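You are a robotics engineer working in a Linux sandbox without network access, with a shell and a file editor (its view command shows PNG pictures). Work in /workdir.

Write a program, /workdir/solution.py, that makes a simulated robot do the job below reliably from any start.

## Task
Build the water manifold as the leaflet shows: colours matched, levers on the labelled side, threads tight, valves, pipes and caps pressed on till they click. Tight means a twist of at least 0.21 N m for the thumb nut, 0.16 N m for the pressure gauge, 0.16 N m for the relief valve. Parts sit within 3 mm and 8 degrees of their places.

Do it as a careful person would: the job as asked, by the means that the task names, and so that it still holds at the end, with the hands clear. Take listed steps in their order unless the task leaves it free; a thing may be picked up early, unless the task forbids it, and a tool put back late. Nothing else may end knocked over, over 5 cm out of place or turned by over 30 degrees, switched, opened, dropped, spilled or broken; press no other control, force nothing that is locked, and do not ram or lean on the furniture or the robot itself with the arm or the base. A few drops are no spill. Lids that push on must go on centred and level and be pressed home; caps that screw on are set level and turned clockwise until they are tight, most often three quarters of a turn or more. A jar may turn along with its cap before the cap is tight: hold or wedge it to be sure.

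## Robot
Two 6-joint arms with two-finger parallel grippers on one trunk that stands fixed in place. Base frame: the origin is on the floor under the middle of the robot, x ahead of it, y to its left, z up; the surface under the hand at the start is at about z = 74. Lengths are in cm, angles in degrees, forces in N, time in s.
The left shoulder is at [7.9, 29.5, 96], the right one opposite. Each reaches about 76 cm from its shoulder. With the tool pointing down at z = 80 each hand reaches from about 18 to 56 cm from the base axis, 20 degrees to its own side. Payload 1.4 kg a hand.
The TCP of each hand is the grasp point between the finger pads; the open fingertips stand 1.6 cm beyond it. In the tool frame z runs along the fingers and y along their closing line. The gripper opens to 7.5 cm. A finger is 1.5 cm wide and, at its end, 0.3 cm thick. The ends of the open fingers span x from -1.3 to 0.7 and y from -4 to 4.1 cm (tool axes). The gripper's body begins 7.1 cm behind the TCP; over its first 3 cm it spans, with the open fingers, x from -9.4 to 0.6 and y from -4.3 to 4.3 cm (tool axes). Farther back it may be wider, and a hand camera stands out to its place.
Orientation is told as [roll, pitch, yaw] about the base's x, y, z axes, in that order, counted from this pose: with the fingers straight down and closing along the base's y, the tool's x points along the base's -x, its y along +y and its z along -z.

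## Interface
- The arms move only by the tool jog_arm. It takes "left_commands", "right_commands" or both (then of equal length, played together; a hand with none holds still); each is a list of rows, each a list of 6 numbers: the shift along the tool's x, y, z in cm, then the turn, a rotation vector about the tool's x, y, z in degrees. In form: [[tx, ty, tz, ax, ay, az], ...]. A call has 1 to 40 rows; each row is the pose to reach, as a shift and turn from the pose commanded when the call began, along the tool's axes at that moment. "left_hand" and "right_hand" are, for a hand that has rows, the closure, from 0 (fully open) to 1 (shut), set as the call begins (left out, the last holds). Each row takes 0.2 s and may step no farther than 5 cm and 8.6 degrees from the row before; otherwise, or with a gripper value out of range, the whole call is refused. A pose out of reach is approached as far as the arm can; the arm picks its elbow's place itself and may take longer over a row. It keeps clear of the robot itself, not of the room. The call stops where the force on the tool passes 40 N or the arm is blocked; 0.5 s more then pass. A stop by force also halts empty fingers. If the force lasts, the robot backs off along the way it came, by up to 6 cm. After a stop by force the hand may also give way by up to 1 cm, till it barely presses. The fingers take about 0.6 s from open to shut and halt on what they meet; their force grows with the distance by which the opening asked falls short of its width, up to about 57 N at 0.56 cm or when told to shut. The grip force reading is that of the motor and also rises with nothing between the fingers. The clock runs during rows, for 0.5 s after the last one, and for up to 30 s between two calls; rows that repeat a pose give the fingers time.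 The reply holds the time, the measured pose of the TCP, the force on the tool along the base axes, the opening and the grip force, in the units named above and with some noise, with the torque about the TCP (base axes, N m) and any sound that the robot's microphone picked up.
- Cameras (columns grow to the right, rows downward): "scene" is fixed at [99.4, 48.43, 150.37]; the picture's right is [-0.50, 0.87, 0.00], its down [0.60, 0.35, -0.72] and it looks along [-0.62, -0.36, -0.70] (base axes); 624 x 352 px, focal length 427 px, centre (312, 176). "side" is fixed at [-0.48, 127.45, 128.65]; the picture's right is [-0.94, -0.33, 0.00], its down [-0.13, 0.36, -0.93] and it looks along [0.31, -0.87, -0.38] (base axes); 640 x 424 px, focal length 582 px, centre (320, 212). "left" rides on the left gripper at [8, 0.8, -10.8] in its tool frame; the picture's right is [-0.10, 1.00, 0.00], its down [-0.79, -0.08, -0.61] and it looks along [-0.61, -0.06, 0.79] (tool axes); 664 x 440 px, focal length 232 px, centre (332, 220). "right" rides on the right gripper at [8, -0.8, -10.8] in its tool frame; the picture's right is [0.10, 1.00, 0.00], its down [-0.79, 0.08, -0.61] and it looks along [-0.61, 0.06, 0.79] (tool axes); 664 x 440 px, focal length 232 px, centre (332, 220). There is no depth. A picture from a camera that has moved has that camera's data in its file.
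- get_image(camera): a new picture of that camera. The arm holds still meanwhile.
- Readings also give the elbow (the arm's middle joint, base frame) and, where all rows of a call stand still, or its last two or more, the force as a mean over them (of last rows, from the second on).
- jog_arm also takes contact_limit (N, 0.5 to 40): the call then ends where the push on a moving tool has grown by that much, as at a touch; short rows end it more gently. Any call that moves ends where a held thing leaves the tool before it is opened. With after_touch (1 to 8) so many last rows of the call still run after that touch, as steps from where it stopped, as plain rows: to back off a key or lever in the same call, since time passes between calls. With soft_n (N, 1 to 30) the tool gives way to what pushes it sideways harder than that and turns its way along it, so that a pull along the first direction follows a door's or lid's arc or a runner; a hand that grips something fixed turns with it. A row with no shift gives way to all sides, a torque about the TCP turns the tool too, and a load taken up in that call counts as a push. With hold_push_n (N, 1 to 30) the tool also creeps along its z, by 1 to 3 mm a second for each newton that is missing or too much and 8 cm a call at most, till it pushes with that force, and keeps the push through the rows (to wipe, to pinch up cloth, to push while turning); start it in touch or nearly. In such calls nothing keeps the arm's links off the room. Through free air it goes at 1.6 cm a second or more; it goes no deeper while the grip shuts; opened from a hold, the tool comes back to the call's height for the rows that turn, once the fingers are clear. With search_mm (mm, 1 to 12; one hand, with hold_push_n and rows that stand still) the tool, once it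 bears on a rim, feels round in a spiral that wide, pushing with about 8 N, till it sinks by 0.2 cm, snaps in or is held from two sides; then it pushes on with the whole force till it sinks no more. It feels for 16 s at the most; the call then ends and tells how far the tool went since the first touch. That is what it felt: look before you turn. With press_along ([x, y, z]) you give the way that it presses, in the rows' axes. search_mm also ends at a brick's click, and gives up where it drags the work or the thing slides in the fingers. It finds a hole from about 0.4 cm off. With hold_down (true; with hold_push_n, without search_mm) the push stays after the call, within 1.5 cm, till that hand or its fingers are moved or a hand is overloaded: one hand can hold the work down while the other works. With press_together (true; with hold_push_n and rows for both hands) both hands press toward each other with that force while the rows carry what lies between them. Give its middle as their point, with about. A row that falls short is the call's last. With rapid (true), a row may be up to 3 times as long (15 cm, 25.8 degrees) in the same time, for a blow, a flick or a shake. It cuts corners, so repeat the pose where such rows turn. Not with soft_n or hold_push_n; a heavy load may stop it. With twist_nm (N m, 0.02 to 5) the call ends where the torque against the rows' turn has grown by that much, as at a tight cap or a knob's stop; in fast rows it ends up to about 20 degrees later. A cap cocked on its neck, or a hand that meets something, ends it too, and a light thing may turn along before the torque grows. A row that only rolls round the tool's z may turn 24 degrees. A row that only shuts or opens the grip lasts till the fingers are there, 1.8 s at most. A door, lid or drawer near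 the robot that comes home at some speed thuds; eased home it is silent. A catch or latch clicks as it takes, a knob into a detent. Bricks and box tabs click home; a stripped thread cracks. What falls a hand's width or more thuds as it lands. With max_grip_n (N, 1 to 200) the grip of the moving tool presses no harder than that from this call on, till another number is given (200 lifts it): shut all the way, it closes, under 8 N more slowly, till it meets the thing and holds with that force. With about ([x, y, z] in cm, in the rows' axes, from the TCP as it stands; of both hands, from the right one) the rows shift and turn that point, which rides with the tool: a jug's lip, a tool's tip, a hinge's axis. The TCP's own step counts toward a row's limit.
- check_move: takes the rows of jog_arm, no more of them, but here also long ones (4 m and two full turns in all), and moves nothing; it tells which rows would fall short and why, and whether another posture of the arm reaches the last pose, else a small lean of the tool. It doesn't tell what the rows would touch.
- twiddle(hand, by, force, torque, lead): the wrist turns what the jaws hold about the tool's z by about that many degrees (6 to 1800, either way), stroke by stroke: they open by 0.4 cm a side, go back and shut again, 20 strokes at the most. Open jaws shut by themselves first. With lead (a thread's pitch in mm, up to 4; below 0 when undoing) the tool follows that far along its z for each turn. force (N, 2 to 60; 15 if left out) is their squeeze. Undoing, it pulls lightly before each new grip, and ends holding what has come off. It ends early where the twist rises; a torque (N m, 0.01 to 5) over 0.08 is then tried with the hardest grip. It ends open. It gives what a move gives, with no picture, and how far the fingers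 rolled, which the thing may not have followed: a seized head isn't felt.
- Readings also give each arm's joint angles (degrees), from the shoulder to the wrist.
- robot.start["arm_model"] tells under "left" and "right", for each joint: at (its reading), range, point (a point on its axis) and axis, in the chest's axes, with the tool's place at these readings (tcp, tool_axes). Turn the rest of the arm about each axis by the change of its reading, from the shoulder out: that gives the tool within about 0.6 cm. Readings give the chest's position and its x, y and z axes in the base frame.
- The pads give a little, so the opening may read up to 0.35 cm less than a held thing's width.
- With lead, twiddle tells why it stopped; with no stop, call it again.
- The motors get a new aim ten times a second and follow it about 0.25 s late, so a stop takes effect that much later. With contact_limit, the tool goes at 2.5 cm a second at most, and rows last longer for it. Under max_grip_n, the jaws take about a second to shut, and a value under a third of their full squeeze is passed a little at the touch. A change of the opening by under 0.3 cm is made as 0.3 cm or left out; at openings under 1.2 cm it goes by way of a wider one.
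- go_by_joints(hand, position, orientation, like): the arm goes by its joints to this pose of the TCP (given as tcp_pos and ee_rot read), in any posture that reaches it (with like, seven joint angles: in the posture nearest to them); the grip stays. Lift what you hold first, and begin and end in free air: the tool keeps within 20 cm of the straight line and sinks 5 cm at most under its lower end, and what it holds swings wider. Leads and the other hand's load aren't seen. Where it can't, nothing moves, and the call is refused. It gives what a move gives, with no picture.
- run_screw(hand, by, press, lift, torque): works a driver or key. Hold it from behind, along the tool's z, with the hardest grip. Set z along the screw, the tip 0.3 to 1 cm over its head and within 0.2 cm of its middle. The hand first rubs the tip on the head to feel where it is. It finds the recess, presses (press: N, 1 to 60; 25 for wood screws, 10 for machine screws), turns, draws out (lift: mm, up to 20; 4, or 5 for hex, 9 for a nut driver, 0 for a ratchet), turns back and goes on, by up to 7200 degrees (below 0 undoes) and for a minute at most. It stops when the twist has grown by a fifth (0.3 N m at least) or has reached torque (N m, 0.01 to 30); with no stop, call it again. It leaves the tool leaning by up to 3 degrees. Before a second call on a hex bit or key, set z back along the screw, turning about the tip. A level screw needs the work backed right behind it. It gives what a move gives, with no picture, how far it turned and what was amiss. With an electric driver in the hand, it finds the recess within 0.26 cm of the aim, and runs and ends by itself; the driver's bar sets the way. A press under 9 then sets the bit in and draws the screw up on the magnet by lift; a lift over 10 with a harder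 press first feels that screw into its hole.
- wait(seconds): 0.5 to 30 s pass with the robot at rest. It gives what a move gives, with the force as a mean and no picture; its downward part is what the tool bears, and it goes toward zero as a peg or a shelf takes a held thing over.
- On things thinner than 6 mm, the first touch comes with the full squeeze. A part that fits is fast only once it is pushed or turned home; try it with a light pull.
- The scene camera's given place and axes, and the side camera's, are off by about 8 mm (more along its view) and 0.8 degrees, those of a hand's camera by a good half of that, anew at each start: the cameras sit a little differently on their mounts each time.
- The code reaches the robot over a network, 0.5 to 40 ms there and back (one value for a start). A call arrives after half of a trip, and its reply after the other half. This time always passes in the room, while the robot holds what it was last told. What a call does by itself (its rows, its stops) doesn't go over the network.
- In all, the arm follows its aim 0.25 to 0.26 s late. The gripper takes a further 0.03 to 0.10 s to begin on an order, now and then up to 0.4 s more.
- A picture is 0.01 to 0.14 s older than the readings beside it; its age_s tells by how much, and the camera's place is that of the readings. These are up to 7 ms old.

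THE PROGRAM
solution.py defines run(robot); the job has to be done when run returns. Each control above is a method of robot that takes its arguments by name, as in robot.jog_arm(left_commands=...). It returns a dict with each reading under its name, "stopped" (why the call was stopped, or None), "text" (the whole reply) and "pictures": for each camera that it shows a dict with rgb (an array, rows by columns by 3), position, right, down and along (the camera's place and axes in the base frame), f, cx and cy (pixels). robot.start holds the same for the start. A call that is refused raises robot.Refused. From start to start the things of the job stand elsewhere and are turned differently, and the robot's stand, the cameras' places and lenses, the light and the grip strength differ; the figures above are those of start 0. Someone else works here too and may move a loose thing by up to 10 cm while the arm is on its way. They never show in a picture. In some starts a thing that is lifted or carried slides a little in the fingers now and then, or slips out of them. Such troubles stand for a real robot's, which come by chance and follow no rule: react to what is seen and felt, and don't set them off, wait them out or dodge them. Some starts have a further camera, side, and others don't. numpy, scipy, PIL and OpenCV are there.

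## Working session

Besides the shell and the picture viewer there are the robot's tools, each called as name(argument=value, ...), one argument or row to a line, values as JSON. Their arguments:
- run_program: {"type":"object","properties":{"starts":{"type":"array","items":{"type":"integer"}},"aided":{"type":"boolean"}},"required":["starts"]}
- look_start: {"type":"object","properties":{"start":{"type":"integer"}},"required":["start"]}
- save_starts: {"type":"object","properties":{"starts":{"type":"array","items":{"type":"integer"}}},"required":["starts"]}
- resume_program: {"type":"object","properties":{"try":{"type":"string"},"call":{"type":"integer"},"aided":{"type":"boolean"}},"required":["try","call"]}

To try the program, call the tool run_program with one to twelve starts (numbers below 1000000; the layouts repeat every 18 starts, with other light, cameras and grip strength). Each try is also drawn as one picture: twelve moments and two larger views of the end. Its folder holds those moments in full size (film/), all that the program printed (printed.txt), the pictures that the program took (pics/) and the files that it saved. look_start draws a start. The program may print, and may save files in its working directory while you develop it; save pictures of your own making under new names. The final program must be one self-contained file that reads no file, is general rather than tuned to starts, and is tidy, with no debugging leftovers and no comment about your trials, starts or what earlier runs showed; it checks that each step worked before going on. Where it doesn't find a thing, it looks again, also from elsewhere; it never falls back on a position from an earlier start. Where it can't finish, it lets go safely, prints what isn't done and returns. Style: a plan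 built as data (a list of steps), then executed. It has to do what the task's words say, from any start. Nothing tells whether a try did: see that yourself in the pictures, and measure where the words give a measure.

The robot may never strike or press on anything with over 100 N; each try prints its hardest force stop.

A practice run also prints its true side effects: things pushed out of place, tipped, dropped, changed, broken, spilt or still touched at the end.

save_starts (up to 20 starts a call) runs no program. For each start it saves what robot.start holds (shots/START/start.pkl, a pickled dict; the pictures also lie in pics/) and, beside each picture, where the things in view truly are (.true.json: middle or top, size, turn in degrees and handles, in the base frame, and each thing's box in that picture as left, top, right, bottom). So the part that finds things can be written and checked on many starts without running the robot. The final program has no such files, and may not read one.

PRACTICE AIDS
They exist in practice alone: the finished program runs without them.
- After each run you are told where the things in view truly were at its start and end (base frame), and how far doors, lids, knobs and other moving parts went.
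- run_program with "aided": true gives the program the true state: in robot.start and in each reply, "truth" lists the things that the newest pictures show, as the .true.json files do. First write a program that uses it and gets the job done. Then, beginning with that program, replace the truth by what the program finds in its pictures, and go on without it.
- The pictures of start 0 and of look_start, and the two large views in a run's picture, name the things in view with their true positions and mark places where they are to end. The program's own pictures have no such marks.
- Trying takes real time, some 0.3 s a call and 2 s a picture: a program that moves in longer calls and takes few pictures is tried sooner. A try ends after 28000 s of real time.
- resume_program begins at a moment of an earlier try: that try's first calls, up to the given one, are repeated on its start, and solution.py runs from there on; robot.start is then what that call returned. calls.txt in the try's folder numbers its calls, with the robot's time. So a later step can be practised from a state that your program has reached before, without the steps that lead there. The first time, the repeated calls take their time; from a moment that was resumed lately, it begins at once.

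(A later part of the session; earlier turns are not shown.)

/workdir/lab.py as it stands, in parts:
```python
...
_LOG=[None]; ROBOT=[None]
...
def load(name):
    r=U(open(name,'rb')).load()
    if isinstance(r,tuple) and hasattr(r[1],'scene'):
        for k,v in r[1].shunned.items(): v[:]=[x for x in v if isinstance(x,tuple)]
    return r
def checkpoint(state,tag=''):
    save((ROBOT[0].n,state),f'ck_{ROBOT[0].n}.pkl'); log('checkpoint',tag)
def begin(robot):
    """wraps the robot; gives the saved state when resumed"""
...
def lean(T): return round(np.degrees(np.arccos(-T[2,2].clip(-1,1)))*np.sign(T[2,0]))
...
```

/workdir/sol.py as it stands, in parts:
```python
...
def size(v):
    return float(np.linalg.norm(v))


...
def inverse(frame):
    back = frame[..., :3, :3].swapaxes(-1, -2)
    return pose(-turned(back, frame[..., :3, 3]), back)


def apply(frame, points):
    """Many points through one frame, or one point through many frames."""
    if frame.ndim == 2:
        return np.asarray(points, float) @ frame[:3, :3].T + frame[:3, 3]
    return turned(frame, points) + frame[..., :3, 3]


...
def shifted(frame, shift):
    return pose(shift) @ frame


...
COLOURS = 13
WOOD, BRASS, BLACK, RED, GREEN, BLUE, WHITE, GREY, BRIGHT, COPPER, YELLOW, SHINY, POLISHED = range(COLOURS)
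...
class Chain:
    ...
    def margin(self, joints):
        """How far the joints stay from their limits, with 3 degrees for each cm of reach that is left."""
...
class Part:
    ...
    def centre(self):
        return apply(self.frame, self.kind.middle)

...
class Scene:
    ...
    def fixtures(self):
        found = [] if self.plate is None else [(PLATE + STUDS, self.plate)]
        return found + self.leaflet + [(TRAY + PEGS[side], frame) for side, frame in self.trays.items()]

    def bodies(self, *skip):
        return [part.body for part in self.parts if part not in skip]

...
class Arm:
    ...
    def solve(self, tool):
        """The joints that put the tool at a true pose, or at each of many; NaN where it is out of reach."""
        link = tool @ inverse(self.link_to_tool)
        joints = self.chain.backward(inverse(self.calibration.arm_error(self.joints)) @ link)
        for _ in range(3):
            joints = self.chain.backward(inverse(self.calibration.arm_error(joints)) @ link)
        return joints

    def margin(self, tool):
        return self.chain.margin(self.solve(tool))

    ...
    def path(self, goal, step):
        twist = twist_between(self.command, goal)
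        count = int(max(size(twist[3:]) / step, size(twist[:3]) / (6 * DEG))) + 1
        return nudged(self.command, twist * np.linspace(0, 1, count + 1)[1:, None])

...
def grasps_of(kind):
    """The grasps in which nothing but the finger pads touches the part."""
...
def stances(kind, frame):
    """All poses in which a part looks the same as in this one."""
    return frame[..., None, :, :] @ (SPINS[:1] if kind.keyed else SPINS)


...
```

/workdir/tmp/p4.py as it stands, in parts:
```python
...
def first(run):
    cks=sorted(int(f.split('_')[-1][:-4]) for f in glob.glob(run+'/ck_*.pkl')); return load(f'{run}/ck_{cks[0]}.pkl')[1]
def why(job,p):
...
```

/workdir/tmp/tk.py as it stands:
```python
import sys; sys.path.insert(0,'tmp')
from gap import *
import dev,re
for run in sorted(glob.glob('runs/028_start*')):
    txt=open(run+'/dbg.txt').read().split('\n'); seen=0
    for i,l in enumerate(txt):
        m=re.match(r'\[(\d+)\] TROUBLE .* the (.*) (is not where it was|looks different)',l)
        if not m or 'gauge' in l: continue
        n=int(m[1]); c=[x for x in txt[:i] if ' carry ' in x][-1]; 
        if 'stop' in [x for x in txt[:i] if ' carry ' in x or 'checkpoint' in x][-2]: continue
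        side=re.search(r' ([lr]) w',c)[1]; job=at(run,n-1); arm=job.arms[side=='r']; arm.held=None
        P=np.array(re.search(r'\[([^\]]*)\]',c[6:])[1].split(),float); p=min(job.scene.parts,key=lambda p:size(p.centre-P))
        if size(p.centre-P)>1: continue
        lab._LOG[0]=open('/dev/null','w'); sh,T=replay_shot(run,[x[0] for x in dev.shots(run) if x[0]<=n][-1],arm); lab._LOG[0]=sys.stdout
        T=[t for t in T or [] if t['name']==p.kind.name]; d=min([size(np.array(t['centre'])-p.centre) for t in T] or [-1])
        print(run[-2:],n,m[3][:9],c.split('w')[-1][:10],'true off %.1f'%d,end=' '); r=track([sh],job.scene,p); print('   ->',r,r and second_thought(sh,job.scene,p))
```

```bash
cd /workdir && cat src/85_joints.py src/90_job.py
```

```text
# ---------------------------------------------------------------- making parts fast

@dataclass
class Loose:
    """A part that slides down over a stud and lies there.

    Its foot meets its mate at the rise above its seat, and it has found its way once it is lower by the entry.
    """
    rise: float
    entry: float
    spins, felt, hop = 0, False, (0.6,)

    def strain(self, arm, tools, point):
        """What it costs the arm to make the part fast from each of these poses."""
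        return np.zeros(tools.shape[:-2])

    def fasten(self, arm, descent, fresh):
        """Gives whether the part is fast. One that is fresh on its mate may be left for a better grasp."""
        descent.sink(1.1)
        return descent.height < 0.4


@dataclass
class Threaded(Loose):
    """A part that is screwed down, stroke by stroke, till it takes a twist in N m. The pace is the turn of a row."""
    pitch: float
    turns: float
    twist: float
    pace: float
    spins, felt = 3, True

    def strain(self, arm, tools, point):
        return 4.5 * np.clip((leaning(tools) - 22 * DEG) / (20 * DEG), 0, 1)

    def fasten(self, arm, descent, fresh):
        if fresh and leaning(arm.tool) > 45 * DEG:
            return False
        screw, stops = Screw(arm, self, descent.height), 0
        if not fresh:
            screw.regrip()
            if screw.tighten():
                return True
        while screw.turned < 2 * math.pi * (self.turns + 3) and stops < 8:
            stopped_at = screw.stroke()
            screw.regrip()
            if stopped_at is not None:
                if screw.tighten():
                    return True
                stops += 1
                screw.last = max(stopped_at - 6 * DEG, screw.first + 35 * DEG)
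                screw.regrip()
        return False


class Screw:
    """Turns the held part clockwise about its own upright axis, however the hand leans."""

    def __init__(self, arm, thread, height):
        self.arm, self.thread, self.height = arm, thread, max(height, 0.0)
        self.axis = arm.load[:3, 3]
        self.home = pose(self.axis, about(Z, heading(arm.load))) @ inverse(arm.hold)
        self.turned, self.angle, self.trim, self.frictions = 0.0, 0.0, 0.0, [0.08]
        _, self.first, self.last, self.opening = max(self.strokes(margin) for margin in (0.85, 0.65, 0.5))
        arm.line(self.home)
        log('  screw from', round(self.first / DEG), 'to', round(self.last / DEG), 'opening', round(self.opening, 2), 'height', round(self.height, 2))

    def strokes(self, margin):
        """The worth, the ends and the opening of the longest stroke with the fingers so far from the part."""
        arm, angles = self.arm, np.arange(-50, 101, 5) * DEG
        obstacles, opening = arm.scene.obstacles(arm.held), arm.width + 2 * margin
        joints = arm.solve(shifted(self.tool(angles), -self.height * Z))
        free = np.array([arm.chain.margin(each) > 2 * DEG and obstacles.gap(arm.balls_at(each, opening), 0.4) > 0.3
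                         and arm.own_gap(each, opening) > 0.1 for each in joints])
        runs, middle = ndimage.label(free)[0], abs(angles - 20 * DEG).argmin()
        if not free[middle]:
            return -margin, 5 * DEG, 40 * DEG, opening
        first, last = angles[runs == runs[middle]][[0, -1]]
        return (last - first) * margin ** 0.3, min(first, last - 35 * DEG), last, opening

    def tool(self, angle):
        sunk = min(self.thread.pitch * self.turned / (2 * math.pi), self.height)
        return shifted(swing(about(Z, -angle), self.axis) @ self.home, -sunk * Z)

    def turn_to(self, angle, pace=8 * DEG, width=None, **options):
        """Turns the hand; where the fingers are to move, it waits for them first."""
        arm = self.arm
        angles = np.linspace(self.angle, angle, int(abs(angle - self.angle) / pace) + 2)
        joints = arm.solve(shifted(self.tool(angles), self.trim * Z))
        if not np.isfinite(joints).all():
            raise Trouble(f"the {arm.side} arm cannot turn the {arm.held.kind.name}")
        poses = list(arm.chain.forward(joints)[0])
        reply = arm.play(poses[1:] if width is None else [arm.command, *poses], width, **options)
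        self.angle = -twist_between(self.home, arm.tool)[2] if reply["stopped"] else angle
        if arm.emptied:
            raise Trouble(f"the fingers lost the {arm.held.kind.name}")
        return reply

    def stroke(self):
        """Shuts the fingers and turns. Gives the angle at which a twist has stopped that, if one has."""
        start = self.angle
        reply = self.turn_to(self.last, self.thread.pace, 0.0, twist_nm=self.thread.twist + 0.09)
        self.turned += max(self.angle - start, 0)
        log('    stroke', round(self.turned / DEG), tw(self.tool(self.angle), self.arm.tool), self.arm.moment, self.arm.width, force(self.arm), reply["stopped"] and round(self.angle / DEG), truth(self.arm))
        if reply["stopped"]:
            return self.angle
        self.frictions.append(min(abs(self.arm.moment[2]), 0.2))
        return None

    def regrip(self):
        """Opens the fingers and turns them back to where the strokes begin; that is sooner once they meet something."""
        if self.turn_to(self.first, width=self.opening, twist_nm=0.4 + max(self.arm.moment[2], 0))["stopped"]:
            log('    regrip stopped', round(self.angle / DEG), self.arm.moment)
            self.first = np.clip(self.angle + 8 * DEG, self.first, self.last - 35 * DEG)
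            self.turn_to(self.first, width=self.opening)
        self.trim = np.clip(self.trim + 0.6 * (self.tool(self.first) - self.arm.tool)[2, 3], -0.6, 0.6)

    def tighten(self):
        """Shuts the fingers and turns on in small steps. Gives whether it is the part itself that bears the twist."""
        twists, friction = [0.0, 0.0], np.median(self.frictions)
        self.turn_to(self.first, width=0.0)
        while self.angle < self.first + 25 * DEG and min(twists[-2:]) < self.thread.twist + 0.15:
            self.turn_to(self.angle + (1.5 if twists[-1] > 0.1 else 2.5) * DEG)
            twists.append(self.arm.moment[2] - friction)
        self.turned += self.angle - self.first
        log('    tighten', np.array(twists[2:]), 'friction', friction, tw(self.tool(self.angle), self.arm.tool), truth(self.arm))
        return min(twists[-2:]) > self.thread.twist + 0.07


@dataclass
class Snapped(Loose):
    """A part that is pressed on till it clicks. It is lifted clear between the places that it feels at."""
    felt, hop = True, (1.5, 1.5)

    def strain(self, arm, tools, point):
        most = arm.chain.most_push(arm.solve(tools), apply(inverse(arm.calibration.foot), point))
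        return 4.5 * np.clip((40 - most) / 20, 0, 1) ** 1.5

    def fasten(self, arm, descent, fresh):
        part, press, push = arm.held, Press(arm, descent), 3.0
        log('  most push', round(press.most))
        if fresh and press.most < 18:
            return part.clicked
        while not part.clicked and push < press.most:
            push = min(push + 2.5, press.most)
            if press.bear(push)["stopped"]:
                return part.clicked
        for push in (min(push + 2, press.most), 0.6 * push, 0.25 * push, 0):
            if press.bear(push)["stopped"]:
                break
        return part.clicked


class Press:
    """Pushes the held part straight down. The soft joints are each set ahead by what their share of the push needs."""

    def __init__(self, arm, descent):
        self.arm, self.descent, self.trim, self.bend = arm, descent, np.zeros(3), np.zeros(6)
        self.upright = pose(arm.load[:3, 3], about(Z, heading(arm.load)))
        self.point = apply(inverse(arm.calibration.foot), arm.load[:3, 3])
        self.most = min(arm.chain.most_push(arm.joints, self.point), 42.0)

    @property
    def actual(self):
        """The part's pose, allowing for the bend that the motors do not tell."""
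        return self.arm.tool_at(self.arm.joints - self.bend) @ self.arm.hold

    def bear(self, push):
        arm, actual = self.arm, self.actual
        self.upright[2, 3] = actual[2, 3]
        self.trim = 0.85 * self.trim + np.clip(0.5 * twist_between(actual, self.upright)[:3], -DEG, DEG)
        torques = push * arm.chain.levers(arm.joints, self.point)
        self.bend = 0.62 * arm.calibration.give * torques
        joints = arm.reach(nudged(self.upright, np.r_[self.trim, 0, 0, 0]) @ inverse(arm.hold))
        joints = joints + self.descent.sag + self.bend + torques / Chain.STIFFNESS
        reply = arm.play(arm.path(arm.chain.forward(joints)[0], 2.0))
        log('    press', round(push), tw(self.descent.seat, self.actual), 'trim', self.trim / DEG, force(arm), arm.moment, reply["stopped"], heard(reply), truth(arm))
        if arm.emptied:
            raise Trouble(f"the fingers lost the {arm.held.kind.name}")
        return reply
# ---------------------------------------------------------------- the job

@dataclass(eq=False)
class Fitting:
    """One part of the leaflet: what goes on what, how far along it and how high over its foot, and how it holds.

    Where the kind is given by colour, the label at the port decides.
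    """
    name: str
    kind: object
    base: str
    along: float
    height: float
    joint: Loose
    port: int = None


ENDS = [("inlet", 1), ("far", -1)]
SLEEVE_ON_STUD, BAR_ON_STUDS = Loose(rise=4.7, entry=0.6), Loose(rise=2.5, entry=0.6)
NUT_THREAD = Threaded(rise=2.08, entry=0.6, pitch=0.125, turns=6, twist=0.21, pace=8 * DEG)
STUB_THREAD = Threaded(rise=1.2, entry=0.3, pitch=0.2, turns=3, twist=0.16, pace=5 * DEG)
VALVE_FIT, PIPE_FIT, CAP_FIT = Snapped(rise=1.5, entry=0.35), Snapped(rise=1.55, entry=0.5), Snapped(rise=1.35, entry=0.35)

# The leaflet's steps in their order. The fittings within one step may be done in any order.
PLAN = [
    [Fitting(f"spacer at the {end} end", SPACER, "plate", k * STUD_SPAN, PLATE_TOP, SLEEVE_ON_STUD) for end, k in ENDS],
    [Fitting("bar", BAR, "plate", 0, PLATE_TOP + SPACER.height, BAR_ON_STUDS)],
    [Fitting(f"thumb nut at the {end} end", NUT, "plate", k * STUD_SPAN, PLATE_TOP + SPACER.height + TAB, NUT_THREAD)
     for end, k in ENDS],
    [Fitting("pressure gauge", GAUGE, "bar", STUB_SPAN, BAR_TOP, STUB_THREAD)],
    [Fitting("relief valve", RELIEF, "bar", -STUB_SPAN, BAR_TOP, STUB_THREAD)],
    [Fitting(f"valve {k + 1}", VALVES, "bar", along, BAR_TOP, VALVE_FIT, k) for k, along in enumerate(PORTS)],
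    [Fitting(f"pipe {k + 1}", PIPES, f"valve {k + 1}", 0, 3.45, PIPE_FIT, k) for k in range(len(PORTS))],
    [Fitting(f"cap {k + 1}", CAP, f"pipe {k + 1}", 0, 5.55, CAP_FIT) for k in range(len(PORTS))],
]
ROUNDS, TRIES = 3, 4
FAULTS = (Trouble, ValueError, IndexError)


class Job:
    """Carries the plan out, and keeps track of what is where."""

    def __init__(self, robot):
        self.scene = Scene()
        self.arms = [Arm(robot, side, self.scene) for side in ("left", "right")]
        self.random = np.random.default_rng(0)
        self.labels, self.tumbled, self.lost_at = None, False, None
        self.parts, self.done, self.fast, self.shunned = {}, set(), set(), {}

    def use(self, arm):
        """Makes room for one arm."""
        for other in self.arms:
            if other is not arm:
                park(other)
        return arm

    def nearer_arm(self, point):
        return min(self.arms, key=lambda arm: size(apply(arm.calibration.foot, arm.chain.points[0]) - point))

    def prepare(self):
        """Calibrates both arms and finds the parts."""
        for arm in self.arms:
            calibrate(self.use(arm), self.scene)
        place_trunk(self.arms, self.scene)
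        for _ in range(2):
            if self.scene.missing():
                self.survey(table_places(self.scene))

    def survey(self, places):
        """Looks over some places of the table: drops the parts that have gone from there and finds the missing ones."""
        scene, shots = self.scene, []
        scene.surveyed = False
        for arm in self.arms:
            own = places[arm.sign * (places[:, 1] - scene.plate[1, 3]) > -3]
            if len(own) > 0.15 * len(places):
                own = scan(self.use(arm), scene, own, self.random)
                if arm.sign not in scene.trays and (tray := search_tray(own, scene, arm.sign)) is not None:
                    scene.trays[arm.sign] = tray
                shots += own
        if shots and not scene.leaflet_seen and (foot := search_leaflet(shots, scene)) is not None:
            scene.leaflet, scene.leaflet_seen = leaflet_at(foot, 1.2), True
        for part in scene.parts:
            views = [] if part.mounted else best_shots(shots, part.centre, 2)
            if views and size(views[0].origin - part.centre) < 36:
                if all(track([view], scene, part, 1.0) is False for view in views):
                    log('  stale', part.kind.name, part.centre)
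                    scene.forget(part)
        if shots and scene.missing():
            scene.parts += find_parts(shots, scene, scene.missing(), places, self.tumbled)
        scene.surveyed = True
        log_survey(self, shots)

    def loose_part(self, kind, goal):
        """The loose part of a kind that is nearest to its goal. Looks for one if none is known."""
        scene, places = self.scene, table_places(self.scene)
        for radius in (13, np.inf, np.inf, None):
            parts = [part for part in scene.parts if part.kind is kind and not part.mounted]
            if self.lost_at is None and parts:
                return min(parts, key=lambda part: size(part.centre - goal[:3, 3]))
            if radius is None:
                raise Trouble(f"no {kind.name} is to be seen")
            if self.lost_at is not None:
                places, self.lost_at = places[np.linalg.norm((places - self.lost_at)[:, :2], axis=1) < radius], None
            self.survey(places)
            self.tumbled |= kind in scene.missing()
            places = table_places(scene)

    def kind_for(self, fitting):
        if fitting.port is None:
            return fitting.kind
        if self.labels is None:
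            bar = self.parts["bar"]
            self.labels = read_labels(self.use(self.nearer_arm(bar.centre)), bar)
        return fitting.kind[self.labels[fitting.port]]

    def place_for(self, fitting):
        """Where a fitting's part is to sit, upright, in the plate's axes."""
        base = np.eye(4) if fitting.base == "plate" else inverse(self.scene.plate) @ self.parts[fitting.base].frame
        mouth = apply(base, (0, fitting.along, fitting.height + fitting.joint.rise))
        return pose(mouth - Z * fitting.joint.rise, about(Z, heading(base)))

    def fetch(self, fitting, part, goal):
        """Takes a part in a grasp that serves at its goal, setting it down and taking it anew as often as needed."""
        shunned = self.shunned.setdefault(fitting.name, [])
        for _ in range(7):
            try:
                if part.unsure:
                    examine(self.use(self.nearer_arm(part.centre)), part)
                carry = plan_carry(self.arms, self.scene, part, goal, fitting.joint, shunned)
                log_carry(fitting, part, carry)
                arm = self.use(carry.arm)
                turned_anew = part.mounted and not part.kind.keyed
                part.frame = pose(part.frame[:3, 3], carry.end[:3, :3]) if turned_anew else carry.start
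                shunned.append((arm, 0, part.frame @ carry.grasp.frame))
                reach_down(arm, part, carry.grasp)
            except Gone:
                if part.mounted:
                    find_plate(arm)
                if not part.mounted or len(shunned) > 2 and fitting.name not in self.fast:
                    self.lose(part, part.centre)
                raise
            if carry.shove:
                self.lose(part, part.centre)
                arm.check(arm.shift((carry.end - carry.start)[:3, 3], 0.5))
                raise Trouble(f"the {part.kind.name} had to be pushed into the open first")
            take_hold(arm, part, carry.grasp)
            shunned.pop()
            if not part.mounted:
                lift(arm)
                debug_drop(arm)
            if carry.final:
                shunned.append((arm, 1, carry.end @ carry.grasp.frame))
                return carry
            set_down(arm, carry.end)
        raise Trouble(f"the {part.kind.name} does not get nearer to its place")

    def fit(self, fitting):
        """Fetches a fitting's part, puts it on its mate, makes it fast and checks it."""
        scene, joint = self.scene, fitting.joint
        goal = self.place_for(fitting)
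        part = self.parts.get(fitting.name) or self.loose_part(self.kind_for(fitting), scene.plate @ goal)
        carry = self.fetch(fitting, part, scene.plate @ goal)
        arm, place, fresh = carry.arm, inverse(scene.plate) @ carry.end, not part.mounted
        if fresh:
            part.clicked = False
            descent = self.enter(arm, place, joint)
            part.frame, part.mounted, self.parts[fitting.name] = arm.load, True, part
        else:
            arm.line(pose(arm.load[:3, 3], carry.end[:3, :3]) @ inverse(arm.hold), twist_nm=0.4)
            descent = Descent(arm, pose([*arm.load[:2, 3], carry.end[2, 3]], carry.end[:3, :3]), joint.rise)
            descent.sink(0.8)
        fast = joint.fasten(arm, descent, fresh)
        let_go(arm)
        self.judge(fitting, part, place, fast, inspect(arm, part, place, fast))

    def judge(self, fitting, part, place, fast, miss):
        """Counts a fitting as done if it felt fast and looks right, or if it has felt fast twice."""
        if miss is None and not (fast and fitting.joint.felt):
            self.lose(part, part.centre)
            raise Trouble(f"the {part.kind.name} is not on its place")
        right = miss is None or looks_right(miss)
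        if not (fast and (right or fitting.name in self.fast) or right and not fitting.joint.felt):
            self.fast |= {fitting.name} if fast else set()
            raise Trouble(f"the {part.kind.name} is not home yet")
        seat = self.scene.plate @ place
        part.frame = seat if miss is None else nudged(seat, miss * [0, 0, 1, 1, 1, 0])
        self.done.add(fitting.name)

    def enter(self, arm, place, joint):
        """Brings the held part to its mate and feels it in."""
        for _ in range(3):
            descent = Descent(arm, present(arm, place, joint.rise), joint.rise)
            descent.approach()
            if descent.feel_in(joint.entry, joint.hop):
                descent.sink(0.8)
                if descent.is_in():
                    return descent
            arm.check(arm.shift(Z * (joint.rise + 3 - descent.height), 1.0))
        raise Trouble(f"the {arm.held.kind.name} does not find its way in")

    def lose(self, part, near):
        """Notes that a part has to be looked for."""
        self.scene.forget(part)
        self.parts = {name: other for name, other in self.parts.items() if other is not part}
        self.fast &= set(self.parts)
        self.lost_at = near

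    def recover(self):
        """Brings the hands back to being empty and clear, whatever has gone wrong."""
        for arm in self.arms:
            if arm.held and arm.held.mounted:
                let_go(arm)
            elif arm.emptied:
                self.lose(arm.held, arm.tool[:3, 3])
                arm.held, self.tumbled = None, True
            elif arm.held:
                part = arm.held
                arm.shift(3 * self.scene.way_up(arm.tool), 1.0)
                set_down(arm, plan_stop(self.arms, self.scene, arm))
                part.unsure |= self.tumbled and part.kind.squat
            if arm.gap_at(arm.joints, self.scene.obstacles(), OPEN) < CLEAR or arm.width < 1:
                arm.play([arm.told] * 2, min(arm.width + 1, OPEN))
                arm.shift(5 * self.scene.way_up(arm.tool), 1.0)

    def do(self, step):
        """Does the fittings of one step; one that keeps failing is tried again after the others."""
        for _, fitting, _ in itertools.product(range(ROUNDS), step, range(TRIES)):
            if fitting.name not in self.done:
                try:
                    log_step(self, fitting)
                    self.fit(fitting)
                except FAULTS as trouble:
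                    print(f"{fitting.name}: {trouble}")
                    log_trouble(fitting, trouble)
                    self.tidy_up()
        if any(fitting.name not in self.done for fitting in step):
            raise Trouble("a step failed again and again")

    def tidy_up(self):
        for _ in range(3):
            try:
                return self.recover()
            except FAULTS as trouble:
                print(f"while clearing the hands: {trouble}")
                log_trouble(None, trouble)

    def finish(self):
        self.tidy_up()
        for arm in self.arms:
            try:
                park(arm)
            except FAULTS as trouble:
                print(trouble)


def run(robot):
    job = Job(robot)
    try:
        job.prepare()
        for step in PLAN:
            job.do(step)
    except FAULTS as trouble:
        print(f"Giving up: {trouble}")
    job.finish()
    left = [fitting.name for step in PLAN for fitting in step if fitting.name not in job.done]
    print(f"Not done: {', '.join(left)}" if left else "The manifold is built.")
```

```bash
cd /workdir && cat tmp/gap.py tmp/p2.py tmp/far.py tmp/p4.py tmp/smoke.py; ./py tmp/tk.py 2>&1 | tail -20
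```

```text
from lab import *
import lab,rec,glob
def at(run,n):
    cks=sorted(int(f.split('_')[-1][:-4]) for f in glob.glob(run+'/ck_*.pkl')); return load(f'{run}/ck_{max(c for c in cks if c<=n)}.pkl')[1]
def nearest(arm,sc,skip=(),top=3):
    """closest (gap, thing, ball in tool axes)"""
    B=hand_balls(arm.width); W=placed(arm.tool,B); out=[]
    things=[('trunk',TRUNK,sc.trunk),('plate',PLATE+STUDS,sc.plate),*[('leaflet',*b) for b in sc.leaflet],*[('tray',TRAY+PEGS[k],f) for k,f in sc.trays.items()],*[(p.kind.name,*p.body) for p in sc.parts if p not in skip]]
    for name,solids,F in things:
        for i,s in enumerate(solids):
            d=s.distance(apply(inverse(F),W[:,:3]))-W[:,3]; k=d.argmin(); out.append((round(float(d[k]),2),f'{name}{i}',B[k,:3].round(1).tolist()))
    k=(W[:,2]-W[:,3]).argmin(); out.append((round(float(W[k,2]-W[k,3]-TABLE),2),'table',B[k,:3].round(1).tolist()))
    return sorted(out)[:top]
def show_gaps(run,side,ns,skip=None):
    run='runs/'+run; job=at(run,ns[0]); arm=job.arms[side=='r']; L={x[0]:x for x in rec.load(run)}; lab._LOG[0]=open('/dev/null','w'); arm.held=None
    for n in ns:
        r=L[n][3]
        if arm.side+'_tcp_pos' not in r: continue
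        arm.take(r); sk=[p for p in job.scene.parts if skip and skip in p.kind.name and size(p.centre-arm.tool[:3,3])<4]
        print(n,arm.tool[:3,3],'lean',lean(arm.tool),'yaw',round(heading(arm.tool@pose(rotation=TOOL_DOWN))/DEG),'w',arm.width,nearest(arm,job.scene,sk),r[arm.side+'_ft_force'],r[arm.side+'_moment'],(r['stopped'] or '')[:50])
    return job,L
from lab import *
import glob,lab
def sim(run,verbose=False):
    cks=sorted(int(f.split('_')[-1][:-4]) for f in glob.glob(run+'/ck_*.pkl'))
    lab.ROBOT[0]=None; lab._LOG[0]=sys.stdout; job=load(f'{run}/ck_{cks[0]}.pkl')[1]; sc=job.scene; job.labels=list(LABELLED); G=inverse(sc.trunk)
    for p in sc.parts:
        if p.kind in VALVES.values() and p.frame[2,2]<.5 and p.frame[2,0]<0:
            r=p.kind.rests[1 if p.frame[2,1]>0 else 2]; R=about(Z,math.atan2(p.frame[1,2],p.frame[0,2])-math.atan2(r[1,2],r[0,2]))@r[:3,:3]
            p.frame=pose(p.centre-R@p.kind.middle,R)
    print(run[-11:],apply(G,sc.plate[:3,3])[:2],[k.name for k in sc.missing()]); T=time.process_time(); hops=0
    for step in PLAN:
        for f in step*2:
            if f.name in job.done: continue
            k=job.kind_for(f); place=job.place_for(f); goal=sc.plate@place
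            ps=[p for p in sc.parts if p.kind is k and not p.mounted]
            if not ps: p=Part(k,goal); sc.parts.append(p); out=None
            else:
                p=min(ps,key=lambda p:size(p.centre-goal[:3,3])); out=[]; t=time.process_time(); up=('up' if p.frame[2,2]>.9 else 'ly')+str(apply(G,p.centre)[:2].round())
                try:
                    for hop in range(5):
                        c=plan_carry(job.arms,sc,p,goal,f.joint,[]); out.append(carry_text(c)); p.frame=c.end; hops+=1
                        if c.final: break
                    else: out.append('LOOP')
                except Trouble as e: out.append('FAIL')
                if verbose or len(out)>1 or 'FAIL' in out or abs(lean(c.end@c.grasp.frame))>35: print('  ',f.name,up,' | '.join(out),round(time.process_time()-t))
                if 'FAIL' in out and not job.shunned.get(f.name): job.shunned[f.name]=1; continue
            p.frame,p.mounted=goal,True; job.parts[f.name]=p; job.done.add(f.name)
    print('   hops',hops,'cpu',round(time.process_time()-T),'rss',rss())
if __name__=='__main__':
    for a in sys.argv[1:]:
        for r in sorted(glob.glob('/workdir/runs/'+a)): sim(r)
import sys; sys.path.insert(0,'tmp')
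from gap import *
from p4 import why
lab._LOG[0]=sys.stdout
job=at('runs/028_start43',976); sc=job.scene
for p in sc.parts:
    if 'valve' in p.kind.name and not p.mounted:
        why(job,p)
        arm=job.arms[0]
        print(' centre',p.centre,'axis',p.frame[:3,2],'x',p.frame[:3,0],'foot',apply(arm.calibration.foot,arm.chain.points[0]))
        rows=[]
        for g in grasps_of(p.kind):
            t=p.frame@g.frame
            if abs(t[2,1])<.3 and t[2,2]<.2:
                j=arm.solve(shifted(t,[0*Z,5*Z])); lowest=(t[2,:3]@LOWEST[:,:3].T-LOWEST[:,3]).min()+t[2,3]
                rows.append((g.width,lean(t),round(t[2,1],2),round(lowest-TABLE,2),(arm.chain.margin(j)/DEG).round(1),(j[0]/DEG).round()))
        for r in rows: print('   ',*r)
        
from lab import *
import lab,glob,collections
def first(run):
    cks=sorted(int(f.split('_')[-1][:-4]) for f in glob.glob(run+'/ck_*.pkl')); return load(f'{run}/ck_{cks[0]}.pkl')[1]
def why(job,p):
    sc=job.scene; kind=p.kind
    print(kind.name,'rel',apply(inverse(sc.plate),p.centre),'zrow',p.frame[2,:3], 'rests',[r[2,:3] for r in kind.rests])
    things={'table':[],'trunk':[(TRUNK,sc.trunk)],'leaflet':sc.leaflet,**{f'tray{k}':[(TRAY,f)] for k,f in sc.trays.items()},**{f'pegs{k}':[(PEGS[k],f)] for k,f in sc.trays.items()},**{q.kind.name:[q.body] for q in sc.parts if q is not p}}
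    things={k:Obstacles(v) for k,v in things.items()}; C=collections.Counter()
    for arm in job.arms:
        for g in grasps_of(kind):
            tools=stances(kind,p.frame)@g.frame; c=reach_costs(arm,tools,[0,5])
            for t in tools[np.isfinite(c)]:
                r={k:round(room(arm,t,min(g.span+.8,OPEN),o,5.),2) for k,o in things.items()}
                C[(arm.side,g.width,tuple(k for k,v in r.items() if v<.08) if max(r.values())>0 else 'all')]+=1
    print('  ',dict(C))
if __name__=='__main__':
  lab._LOG[0]=sys.stdout
  for k in STOCK:
    C=collections.defaultdict(list)
    for g in grasps_of(k): C[g.width].append(round(np.degrees(np.arccos(-g.frame[2,2].clip(-1,1)))*np.sign(g.frame[2,0])))
    if 'red' in k.name or 'valve' not in k.name and 'pipe' not in k.name or k is RELIEF: print(k.name,{w:(len(v),sorted(set(map(int,v)))) for w,v in C.items()})
  for run in ['026_start37','026_start39']:
    job=first('runs/'+run)
    for p in job.scene.parts:
        if p.frame[2,2]<.9 and ('valve' in p.kind.name or 'pipe' in p.kind.name): why(job,p)
import sys; sys.path.insert(0,'/workdir/tmp')
from p4 import *
import dev,rec
lab._LOG[0]=open('/workdir/tmp/smoke.txt','w')
run='runs/026_start36'; job=first(run); sc=job.scene
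PIC={c:dict(p,rgb=dev.rgb(p)) for m,c,p,l in dev.shots(run) if m in range(20,70)}
class Stub:
    class Refused(Exception): pass
    n=0; t=0
    def __init__(s): s.T={a.side:a.told.copy() for a in job.arms}; s.C=dict(s.T); s.w={'left':7.5,'right':7.5}; s.grip=2; s.floor=None; s.strokes=0; s.m=0
    def reply(s,stopped=None,text=''):
        r={'stopped':stopped,'text':text,'time':s.t}; s.n+=1
        for a in job.arms:
            T=s.T[a.side]; j=a.chain.backward(T)/DEG
            r.update({a.side+'_tcp_pos':T[:3,3],a.side+'_ee_rot':Rotation.from_matrix(T[:3,:3]@TOOL_DOWN.T).as_euler('xyz',degrees=True),a.side+'_joint angles':np.r_[j[:2],0,j[2:]],a.side+'_width':s.w[a.side],a.side+'_moment':[0,0,s.m],a.side+'_ft_force':[0,0,0]})
        return r
    def wait(s,seconds): s.t+=seconds; return s.reply()
    def get_image(s,camera):
        a=[a for a in job.arms if a.side==camera][0]; C=s.T[camera]@a.told_lens
        return {'pictures':{camera:dict(PIC[camera],position=C[:3,3],right=C[:3,0],down=C[:3,1],along=C[:3,2])}}
    def jog_arm(s,**k):
        side='left' if 'left_commands' in k else 'right'; rows=np.array(k[side+'_commands']); prev=np.eye(4); assert np.isfinite(rows).all() and 0<len(rows)<=40
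        for r in rows:
            P=pose(r[:3],turn(r[3:]*DEG)); d=twist_between(prev,P); prev=P
            if size(d[3:])>5 or size(d[:3])>8.6*DEG: print('REFUSE',d); traceback.print_stack(limit=5)
        s.C[side]=s.C[side]@P; s.T[side]=s.C[side].copy(); s.t+=.2*len(rows)+.5; stopped=None; text=''
        if side+'_hand' in k: s.w[side]=max(7.5*(1-k[side+'_hand']),s.grip if k[side+'_hand']==1 else 0)
        a=[a for a in job.arms if a.side==side][0]
        if s.floor is not None and a.held:
            z=(a.tool_at(a.chain.backward(s.T[side]))@a.hold)[2,3]
            if z<s.floor: s.T[side][2,3]+=s.floor-z; text='heard: snap' if s.floor-z>3 else ''
        if 'twist_nm' in k and len(rows)>3:
            s.strokes+=1
            if s.strokes%4==0: stopped='torque'; s.m=.6; s.C[side]=s.T[side].copy()
            else: s.m=.05
        return s.reply(stopped,text)
R=Stub(); lab.ROBOT[0]=None
for a in job.arms: a.robot=R; a.command=a.told
real={k:getattr(sol,k) for k in 'track second_thought sight_held sight_mount inspect read_labels take_hold let_go'.split()}
def both(name,fake):
    def f(*a,**k):
        keep=[(p,p.kind,p.frame) for p in sc.parts]; holds=[(x,x.hold) for x in job.arms]
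        try: r=real[name](*a,**k)
        except Trouble: r=None
        for p,kk,fr in keep: p.kind,p.frame=kk,fr
        for x,h in holds: x.hold=h
        return fake(r,*a)
    setattr(sol,name,f)
both('track',lambda *a:True); both('second_thought',lambda *a:False); both('sight_held',lambda *a:None); both('inspect',lambda *a:np.zeros(6)); both('read_labels',lambda *a:list(LABELLED))
def fm(r,*a): r.frame=sc.plate; r.hits=r.total=200; return r
both('sight_mount',fm)
def th(arm,part,grasp): R.grip=grasp.width; real['take_hold'](arm,part,grasp)
sol.take_hold=th
def lg(arm): real['let_go'](arm); R.floor=None
sol.let_go=lg
D0=Descent.__init__
def D1(s,arm,seat,rise): D0(s,arm,seat,rise); R.floor=seat[2,3]
Descent.__init__=D1
job.fast=set(); job.shunned={}
for p in sc.parts:
    if p.kind in VALVES.values() and p.frame[2,2]<.5 and p.frame[2,0]<0:
        r=p.kind.rests[1 if p.frame[2,1]>0 else 2]; Q=about(Z,math.atan2(p.frame[1,2],p.frame[0,2])-math.atan2(r[1,2],r[0,2]))@r[:3,:3]
        p.frame=pose(p.centre-Q@p.kind.middle,Q)
for step in PLAN:
    job.do(step); print(step[0].name,R.n,round(R.t))
job.finish(); print(len(job.done))
43 264 is not wh 2.72 5>5 true off 1.0 Traceback (most recent call last):
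  File "/workdir/tmp/tk.py", line 16, in <module>
    print(run[-2:],n,m[3][:9],c.split('w')[-1][:10],'true off %.1f'%d,end=' '); r=track([sh],job.scene,p); print('   ->',r,r and second_thought(sh,job.scene,p))
                                                                                  ~~~~~^^^^^^^^^^^^^^^^^^
  File "/workdir/sol.py", line 833, in track
    agreement, seen, _ = likeness(shots[-1], kind, part.frame, mask, shifts)
                         ~~~~~~~~^^^^^^^^^^^^^^^^^^^^^^^^^^^^^^^^^^^^^^^^^^^
  File "/workdir/sol.py", line 661, in likeness
    odds = shot.palette.table[colours, shot.shades[rows, columns]] * shown / np.float32(255)
           ~~~~~~~~~~~~~~~~~~^^^^^^^^^^^^^^^^^^^^^^^^^^^^^^^^^^^^^
IndexError: index 12 is out of bounds for axis 0 with size 12
```

```bash
cd /workdir && ./py - <<'E'
s=open('lab.py').read()
s=s.replace("""        for k,v in r[1].shunned.items(): v[:]=[x for x in v if isinstance(x,tuple)]
""","""        for k,v in r[1].shunned.items(): v[:]=[x for x in v if isinstance(x,tuple)]
        for a in r[1].arms:
            if a.palette and len(a.palette.table)<COLOURS:
                t=a.palette.table; a.palette.table=np.vstack([t,np.maximum(t[BRASS],t[[BLACK,BRIGHT]].max(0)//2)])
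""")
open('lab.py','w').write(s)
E
./py tmp/tk.py 2>&1 | tail -50
```

```text
43 264 is not wh 2.72 5>5 true off 1.0 [0]   track thumb nut 0.04 0.88 60 [ 0.    0.01 -0.   -0.05  0.09 -0.02]
   -> True False
43 979 looks dif 3.49 -45>4 true off 0.2 [0]   track red lever valve 0.25 0.57 77 [-0.01 -0.05  0.79 -0.18 -0.    0.2 ]
[0]   rivals [-0.47  0.25 -0.44 -0.45] [0.25 0.16]
   -> True False
43 982 looks dif 3.49 -5>-5 true off 0.4 [0]   track red lever valve 0.73 0.63 98 [-0.01 -0.02 -0.13  0.5   0.13  0.01]
[0]   rivals [-0.25  0.72 -0.18 -0.25] [0.39 0.72]
   -> True True
43 990 is not wh 3.49 -45>4 true off 0.2 [0]   track red lever valve -0.02 0.46 59 [-0.02 -0.04 -4.57 -0.06 -0.3  -0.01]
[0]   track red lever valve -0.04 0.58 74 [-0.01 -0.01 -1.85 -0.16 -0.1   0.04]
   -> False False
44 1511 is not wh 3.49 -45>4 true off 1.7 [0]   track green lever valve 0.27 0.32 39 [-0.    0.   -0.34  0.35 -1.25  0.26]
[0]   track green lever valve 0.18 0.15 21 [ 0.01  0.   -3.82 -0.35 -0.11  0.02]
   -> False False
48 515 is not wh 2.72 -10>- true off 1.8 [0]   track thumb nut 0.05 0.5 28 [ 0.   -0.   -0.   -0.06 -0.02  0.07]
[0]   track thumb nut 0.05 0.5 28 [ 0.   -0.   -0.   -0.06 -0.02  0.07]
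   -> False False
48 667 is not wh 2.72 -20>- true off 1.8 [0]   track thumb nut 0.03 0.77 46 [ 0.   -0.01 -0.   -0.01 -0.03  0.1 ]
   -> True False
49 516 is not wh 2.72 -20>- true off 3.1    -> False False
50 163 is not wh 2.17 -30>- true off 7.8 [0]   track spacer sleeve -1.0 0.0 0 [ 0.    0.    0.   -0.12  0.12  0.  ]
[0]   track spacer sleeve -1.0 0.0 0 [0. 0. 0. 0. 0. 0.]
   -> False False
51 124 is not wh 2.17 -5>-5 true off 4.8 [0]   track spacer sleeve -1.0 0.0 0 [ 0.    0.    0.    0.49 -0.13  0.  ]
[0]   track spacer sleeve -1.0 0.0 0 [0. 0. 0. 0. 0. 0.]
   -> False False
```

```bash
cd /workdir && cat > tmp/far2.py <<'E'
import sys; sys.path.insert(0,'tmp')
from p4 import *
lab._LOG[0]=sys.stdout
for run,name,near in [('028_start47','pipe',(60,-35)),('028_start51','pipe',(57,-37)),('028_start45','relief',(18,-32))]:
    job=first('runs/'+run); sc=job.scene; G=inverse(sc.trunk)
    p=min([p for p in sc.parts if name in p.kind.name],key=lambda p:size(apply(G,p.centre)[:2]-near))
    why(job,p); arm=job.arms[1]
    print(' centre',apply(G,p.centre),'axis',G[:3,:3]@p.frame[:3,2])
    rows=[]
    for g in grasps_of(p.kind):
      for st in stances(p.kind,p.frame):
        t=st@g.frame
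        if abs(t[2,1])<.2 and t[2,2]<.2:
            j=arm.solve(shifted(t,[0*Z,5*Z])); lowest=(t[2,:3]@LOWEST[:,:3].T-LOWEST[:,3]).min()+t[2,3]
            m=(arm.chain.margin(j)/DEG).round(1)
            if m.max()>-20: rows.append((g.width,lean(t),round(t[2,1],2),round(lowest-TABLE,2),m,(j[0]/DEG).round()))
    for r in sorted(rows,key=lambda r:-r[4].min())[:10]: print('   ',*r)
print(arm.chain.limits/DEG)
E
./py tmp/far2.py
```

```text
blue pipe rel [ 11.01 -38.05   0.8 ] zrow [-0.87  0.5   0.03] rests [array([0., 0., 1.]), array([-0.87,  0.5 ,  0.03])]
   {('right', 1.55, ('tray-1',)): 2}
 centre [ 60.38 -35.01  74.8 ] axis [ 0.21 -0.98  0.03]
    6.9 -60 -0.03 -3.57 [46.1 53.4] [-10.  50. 111. -42.  71. -13.]
    6.9 -45 -0.03 -0.22 [39.6 38.6] [ -8.  49.  98. -13.  76. -16.]
    6.9 -30 -0.03 -0.11 [22.6 20.7] [ -6.  55.  76.  17.  82. -17.]
    6.9 -75 -0.03 -7.54 [16.8 23.9] [-11.  58. 117. -71.  66.  -9.]
    1.55 37 -0.0 0.16 [5.5 5.3] [ 10.  77.  44.  54. 127. -93.]
    1.55 42 -0.0 -0.8 [5.2 5.3] [ 11.  79.  43.  54. 132. -91.]
    1.55 32 -0.0 0.24 [5.6 5. ] [  9.  76.  45.  55. 122. -94.]
    1.55 -52 0.0 -0.97 [6.  4.9] [  7.  73.  46.  52. 141.  82.]
    1.55 47 -0.0 -1.75 [4.6 5.2] [ 12.  81.  42.  54. 137. -90.]
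    1.55 27 -0.0 0.23 [5.4 4.5] [  8.  75.  44.  56. 117. -95.]
blue pipe rel [ 10.27 -37.45   0.77] zrow [-0.87  0.5   0.04] rests [array([0., 0., 1.]), array([-0.87,  0.5 ,  0.03])]
   {('right', 1.8, ('tray-1',)): 4, ('right', 1.8, ('leaflet', 'tray-1')): 5, ('right', 1.55, ('leaflet', 'tray-1')): 4, ('right', 1.55, ('tray-1',)): 8, ('right', 1.55, 'all'): 2}
 centre [ 57.04 -37.42  74.77] axis [-0.08 -1.    0.04]
    6.9 -45 -0.04 -0.26 [50.1 49.2] [-10.  45. 109. -16.  88.  -4.]
    6.9 -60 -0.04 -3.6 [41.8 50.6] [-11.  47. 122. -46.  86.  -4.]
    6.9 -30 -0.04 -0.14 [32.1 30.3] [-10.  50.  89.  14.  89.  -3.]
    6.9 -75 -0.04 -7.57 [11.5 19.3] [-11.  57. 127. -76.  85.  -3.]
    6.9 -15 -0.04 0.03 [12.4 10.3] [-9. 63. 60. 45. 90. -3.]
    1.8 12 -0.0 0.28 [5.9 4.4] [ -4.  72.  45.  66. 101. -87.]
    1.8 7 -0.0 0.31 [6.  4.3] [ -6.  71.  46.  66.  96. -89.]
    1.8 17 -0.0 0.26 [5.5 4.2] [ -3.  73.  44.  67. 106. -86.]
    1.8 2 -0.0 0.35 [6.  4.1] [ -7.  70.  46.  67.  91. -91.]
    1.55 2 -0.0 0.29 [5.8 4. ] [ -4.  71.  45.  67.  91. -87.]
relief valve rel [-17.55 -26.61   1.79] zrow [-0.99 -0.    0.11] rests [array([0., 0., 1.]), array([-0.99,  0.  ,  0.11])]
   {('left', 2.75, 'all'): 3, ('right', 2.75, 'all'): 29, ('right', 5.58, ('pressure gauge', 'blue pipe')): 1, ('right', 5.58, 'all'): 2}
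 centre [ 18.18 -32.44  75.79] axis [-0.01  0.99  0.11]
    2.75 54 -0.0 -2.1 [38.6 35.7] [ 54.  50. 136.  42. 122. -24.]
    2.75 46 0.0 -0.78 [36.1 34.5] [-52.  44. 139.  40.  67.  28.]
    2.75 51 0.0 -1.71 [40.1 34.4] [-53.  49. 135.  44.  66.  25.]
    2.75 59 -0.0 -2.99 [41.3 32.8] [ 55.  56. 132.  47. 123. -21.]
    2.75 49 -0.0 -1.19 [34.7 32.6] [ 53.  45. 140.  38. 121. -28.]
    2.75 41 0.0 0.17 [32.3 31.6] [-51.  39. 143.  36.  69.  31.]
    2.75 56 0.0 -2.61 [39.9 31.2] [-54.  54. 131.  48.  65.  21.]
    5.58 31 0.11 0.86 [42.2 31.1] [ -8.  36. 131.  46.  92. -11.]
    5.58 16 0.11 0.92 [30.4 33.3] [-10.  21. 145.  32.  90. -12.]
    2.75 44 -0.0 -0.26 [30.8 29.7] [ 51.  40. 144.  34. 119. -31.]
[[-148.  173.]
 [ -88.  118.]
 [   2.  175.]
 [ -88.   88.]
 [   2.  178.]
 [-118.  118.]]
```

```bash
cd /workdir && ls runs/028_start47 | head -20; ls runs/028_start47/*.png | head -3; cat > tmp/top.py <<'E'
"""top view of a scene model"""
import sys; sys.path.insert(0,'tmp')
from p4 import *
import cv2
COL={WOOD:(190,160,120),BRASS:(200,160,40),BLACK:(30,30,30),RED:(220,30,30),GREEN:(30,180,30),BLUE:(30,30,220),WHITE:(250,250,250),GREY:(130,130,150),BRIGHT:(220,220,230),COPPER:(200,110,60),YELLOW:(250,230,0),SHINY:(170,170,170)}
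def top(sc,centre,half=16,px=440,extra=()):
    im=np.full((px,px,3),(225,205,170),np.uint8); G=inverse(sc.trunk); k=px/2/half
    B=[(s,F) for S,F in [*sc.fixtures(),*sc.bodies(),*extra] for s in S]
    def pix(P): P=apply(G,P); return np.c_[px/2-(P[:,1]-centre[1])*k,px/2-(P[:,0]-centre[0])*k]
    for s,F in sorted(B,key=lambda b:apply(b[1],b[0].corners)[:,2].max()):
        P=apply(F,s.corners)
        if P[:,2].max()>TABLE+20: P=P[P[:,2]<TABLE+1]
        h=cv2.convexHull(pix(P).astype(np.int32)); cv2.fillConvexPoly(im,h,COL[s.colour]); cv2.polylines(im,[h],True,(0,0,0),1)
    for s in TRUNK[:1]: cv2.polylines(im,[cv2.convexHull(pix(apply(sc.trunk,s.corners)).astype(np.int32))],True,(255,0,255),1)
    return im
if __name__=='__main__':
    ims=[top(first('runs/'+r).scene,c) for r,c in [('028_start47',(56,-33)),('028_start51',(54,-35)),('028_start45',(24,-32))]]
    cv2.imwrite('tmp/a.png',np.hstack(ims)[:,:,::-1])
E
./py tmp/top.py
```

```text
calls.txt
ck_1123.pkl
ck_120.pkl
ck_165.pkl
ck_204.pkl
ck_267.pkl
ck_326.pkl
ck_385.pkl
ck_447.pkl
ck_495.pkl
ck_712.pkl
ck_925.pkl
dbg.txt
film
film.png
log.pkl
pics
printed.txt
solution.py
z_0124.png
runs/028_start47/film.png
runs/028_start47/z_0124.png
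runs/028_start47/z_0147.png
```

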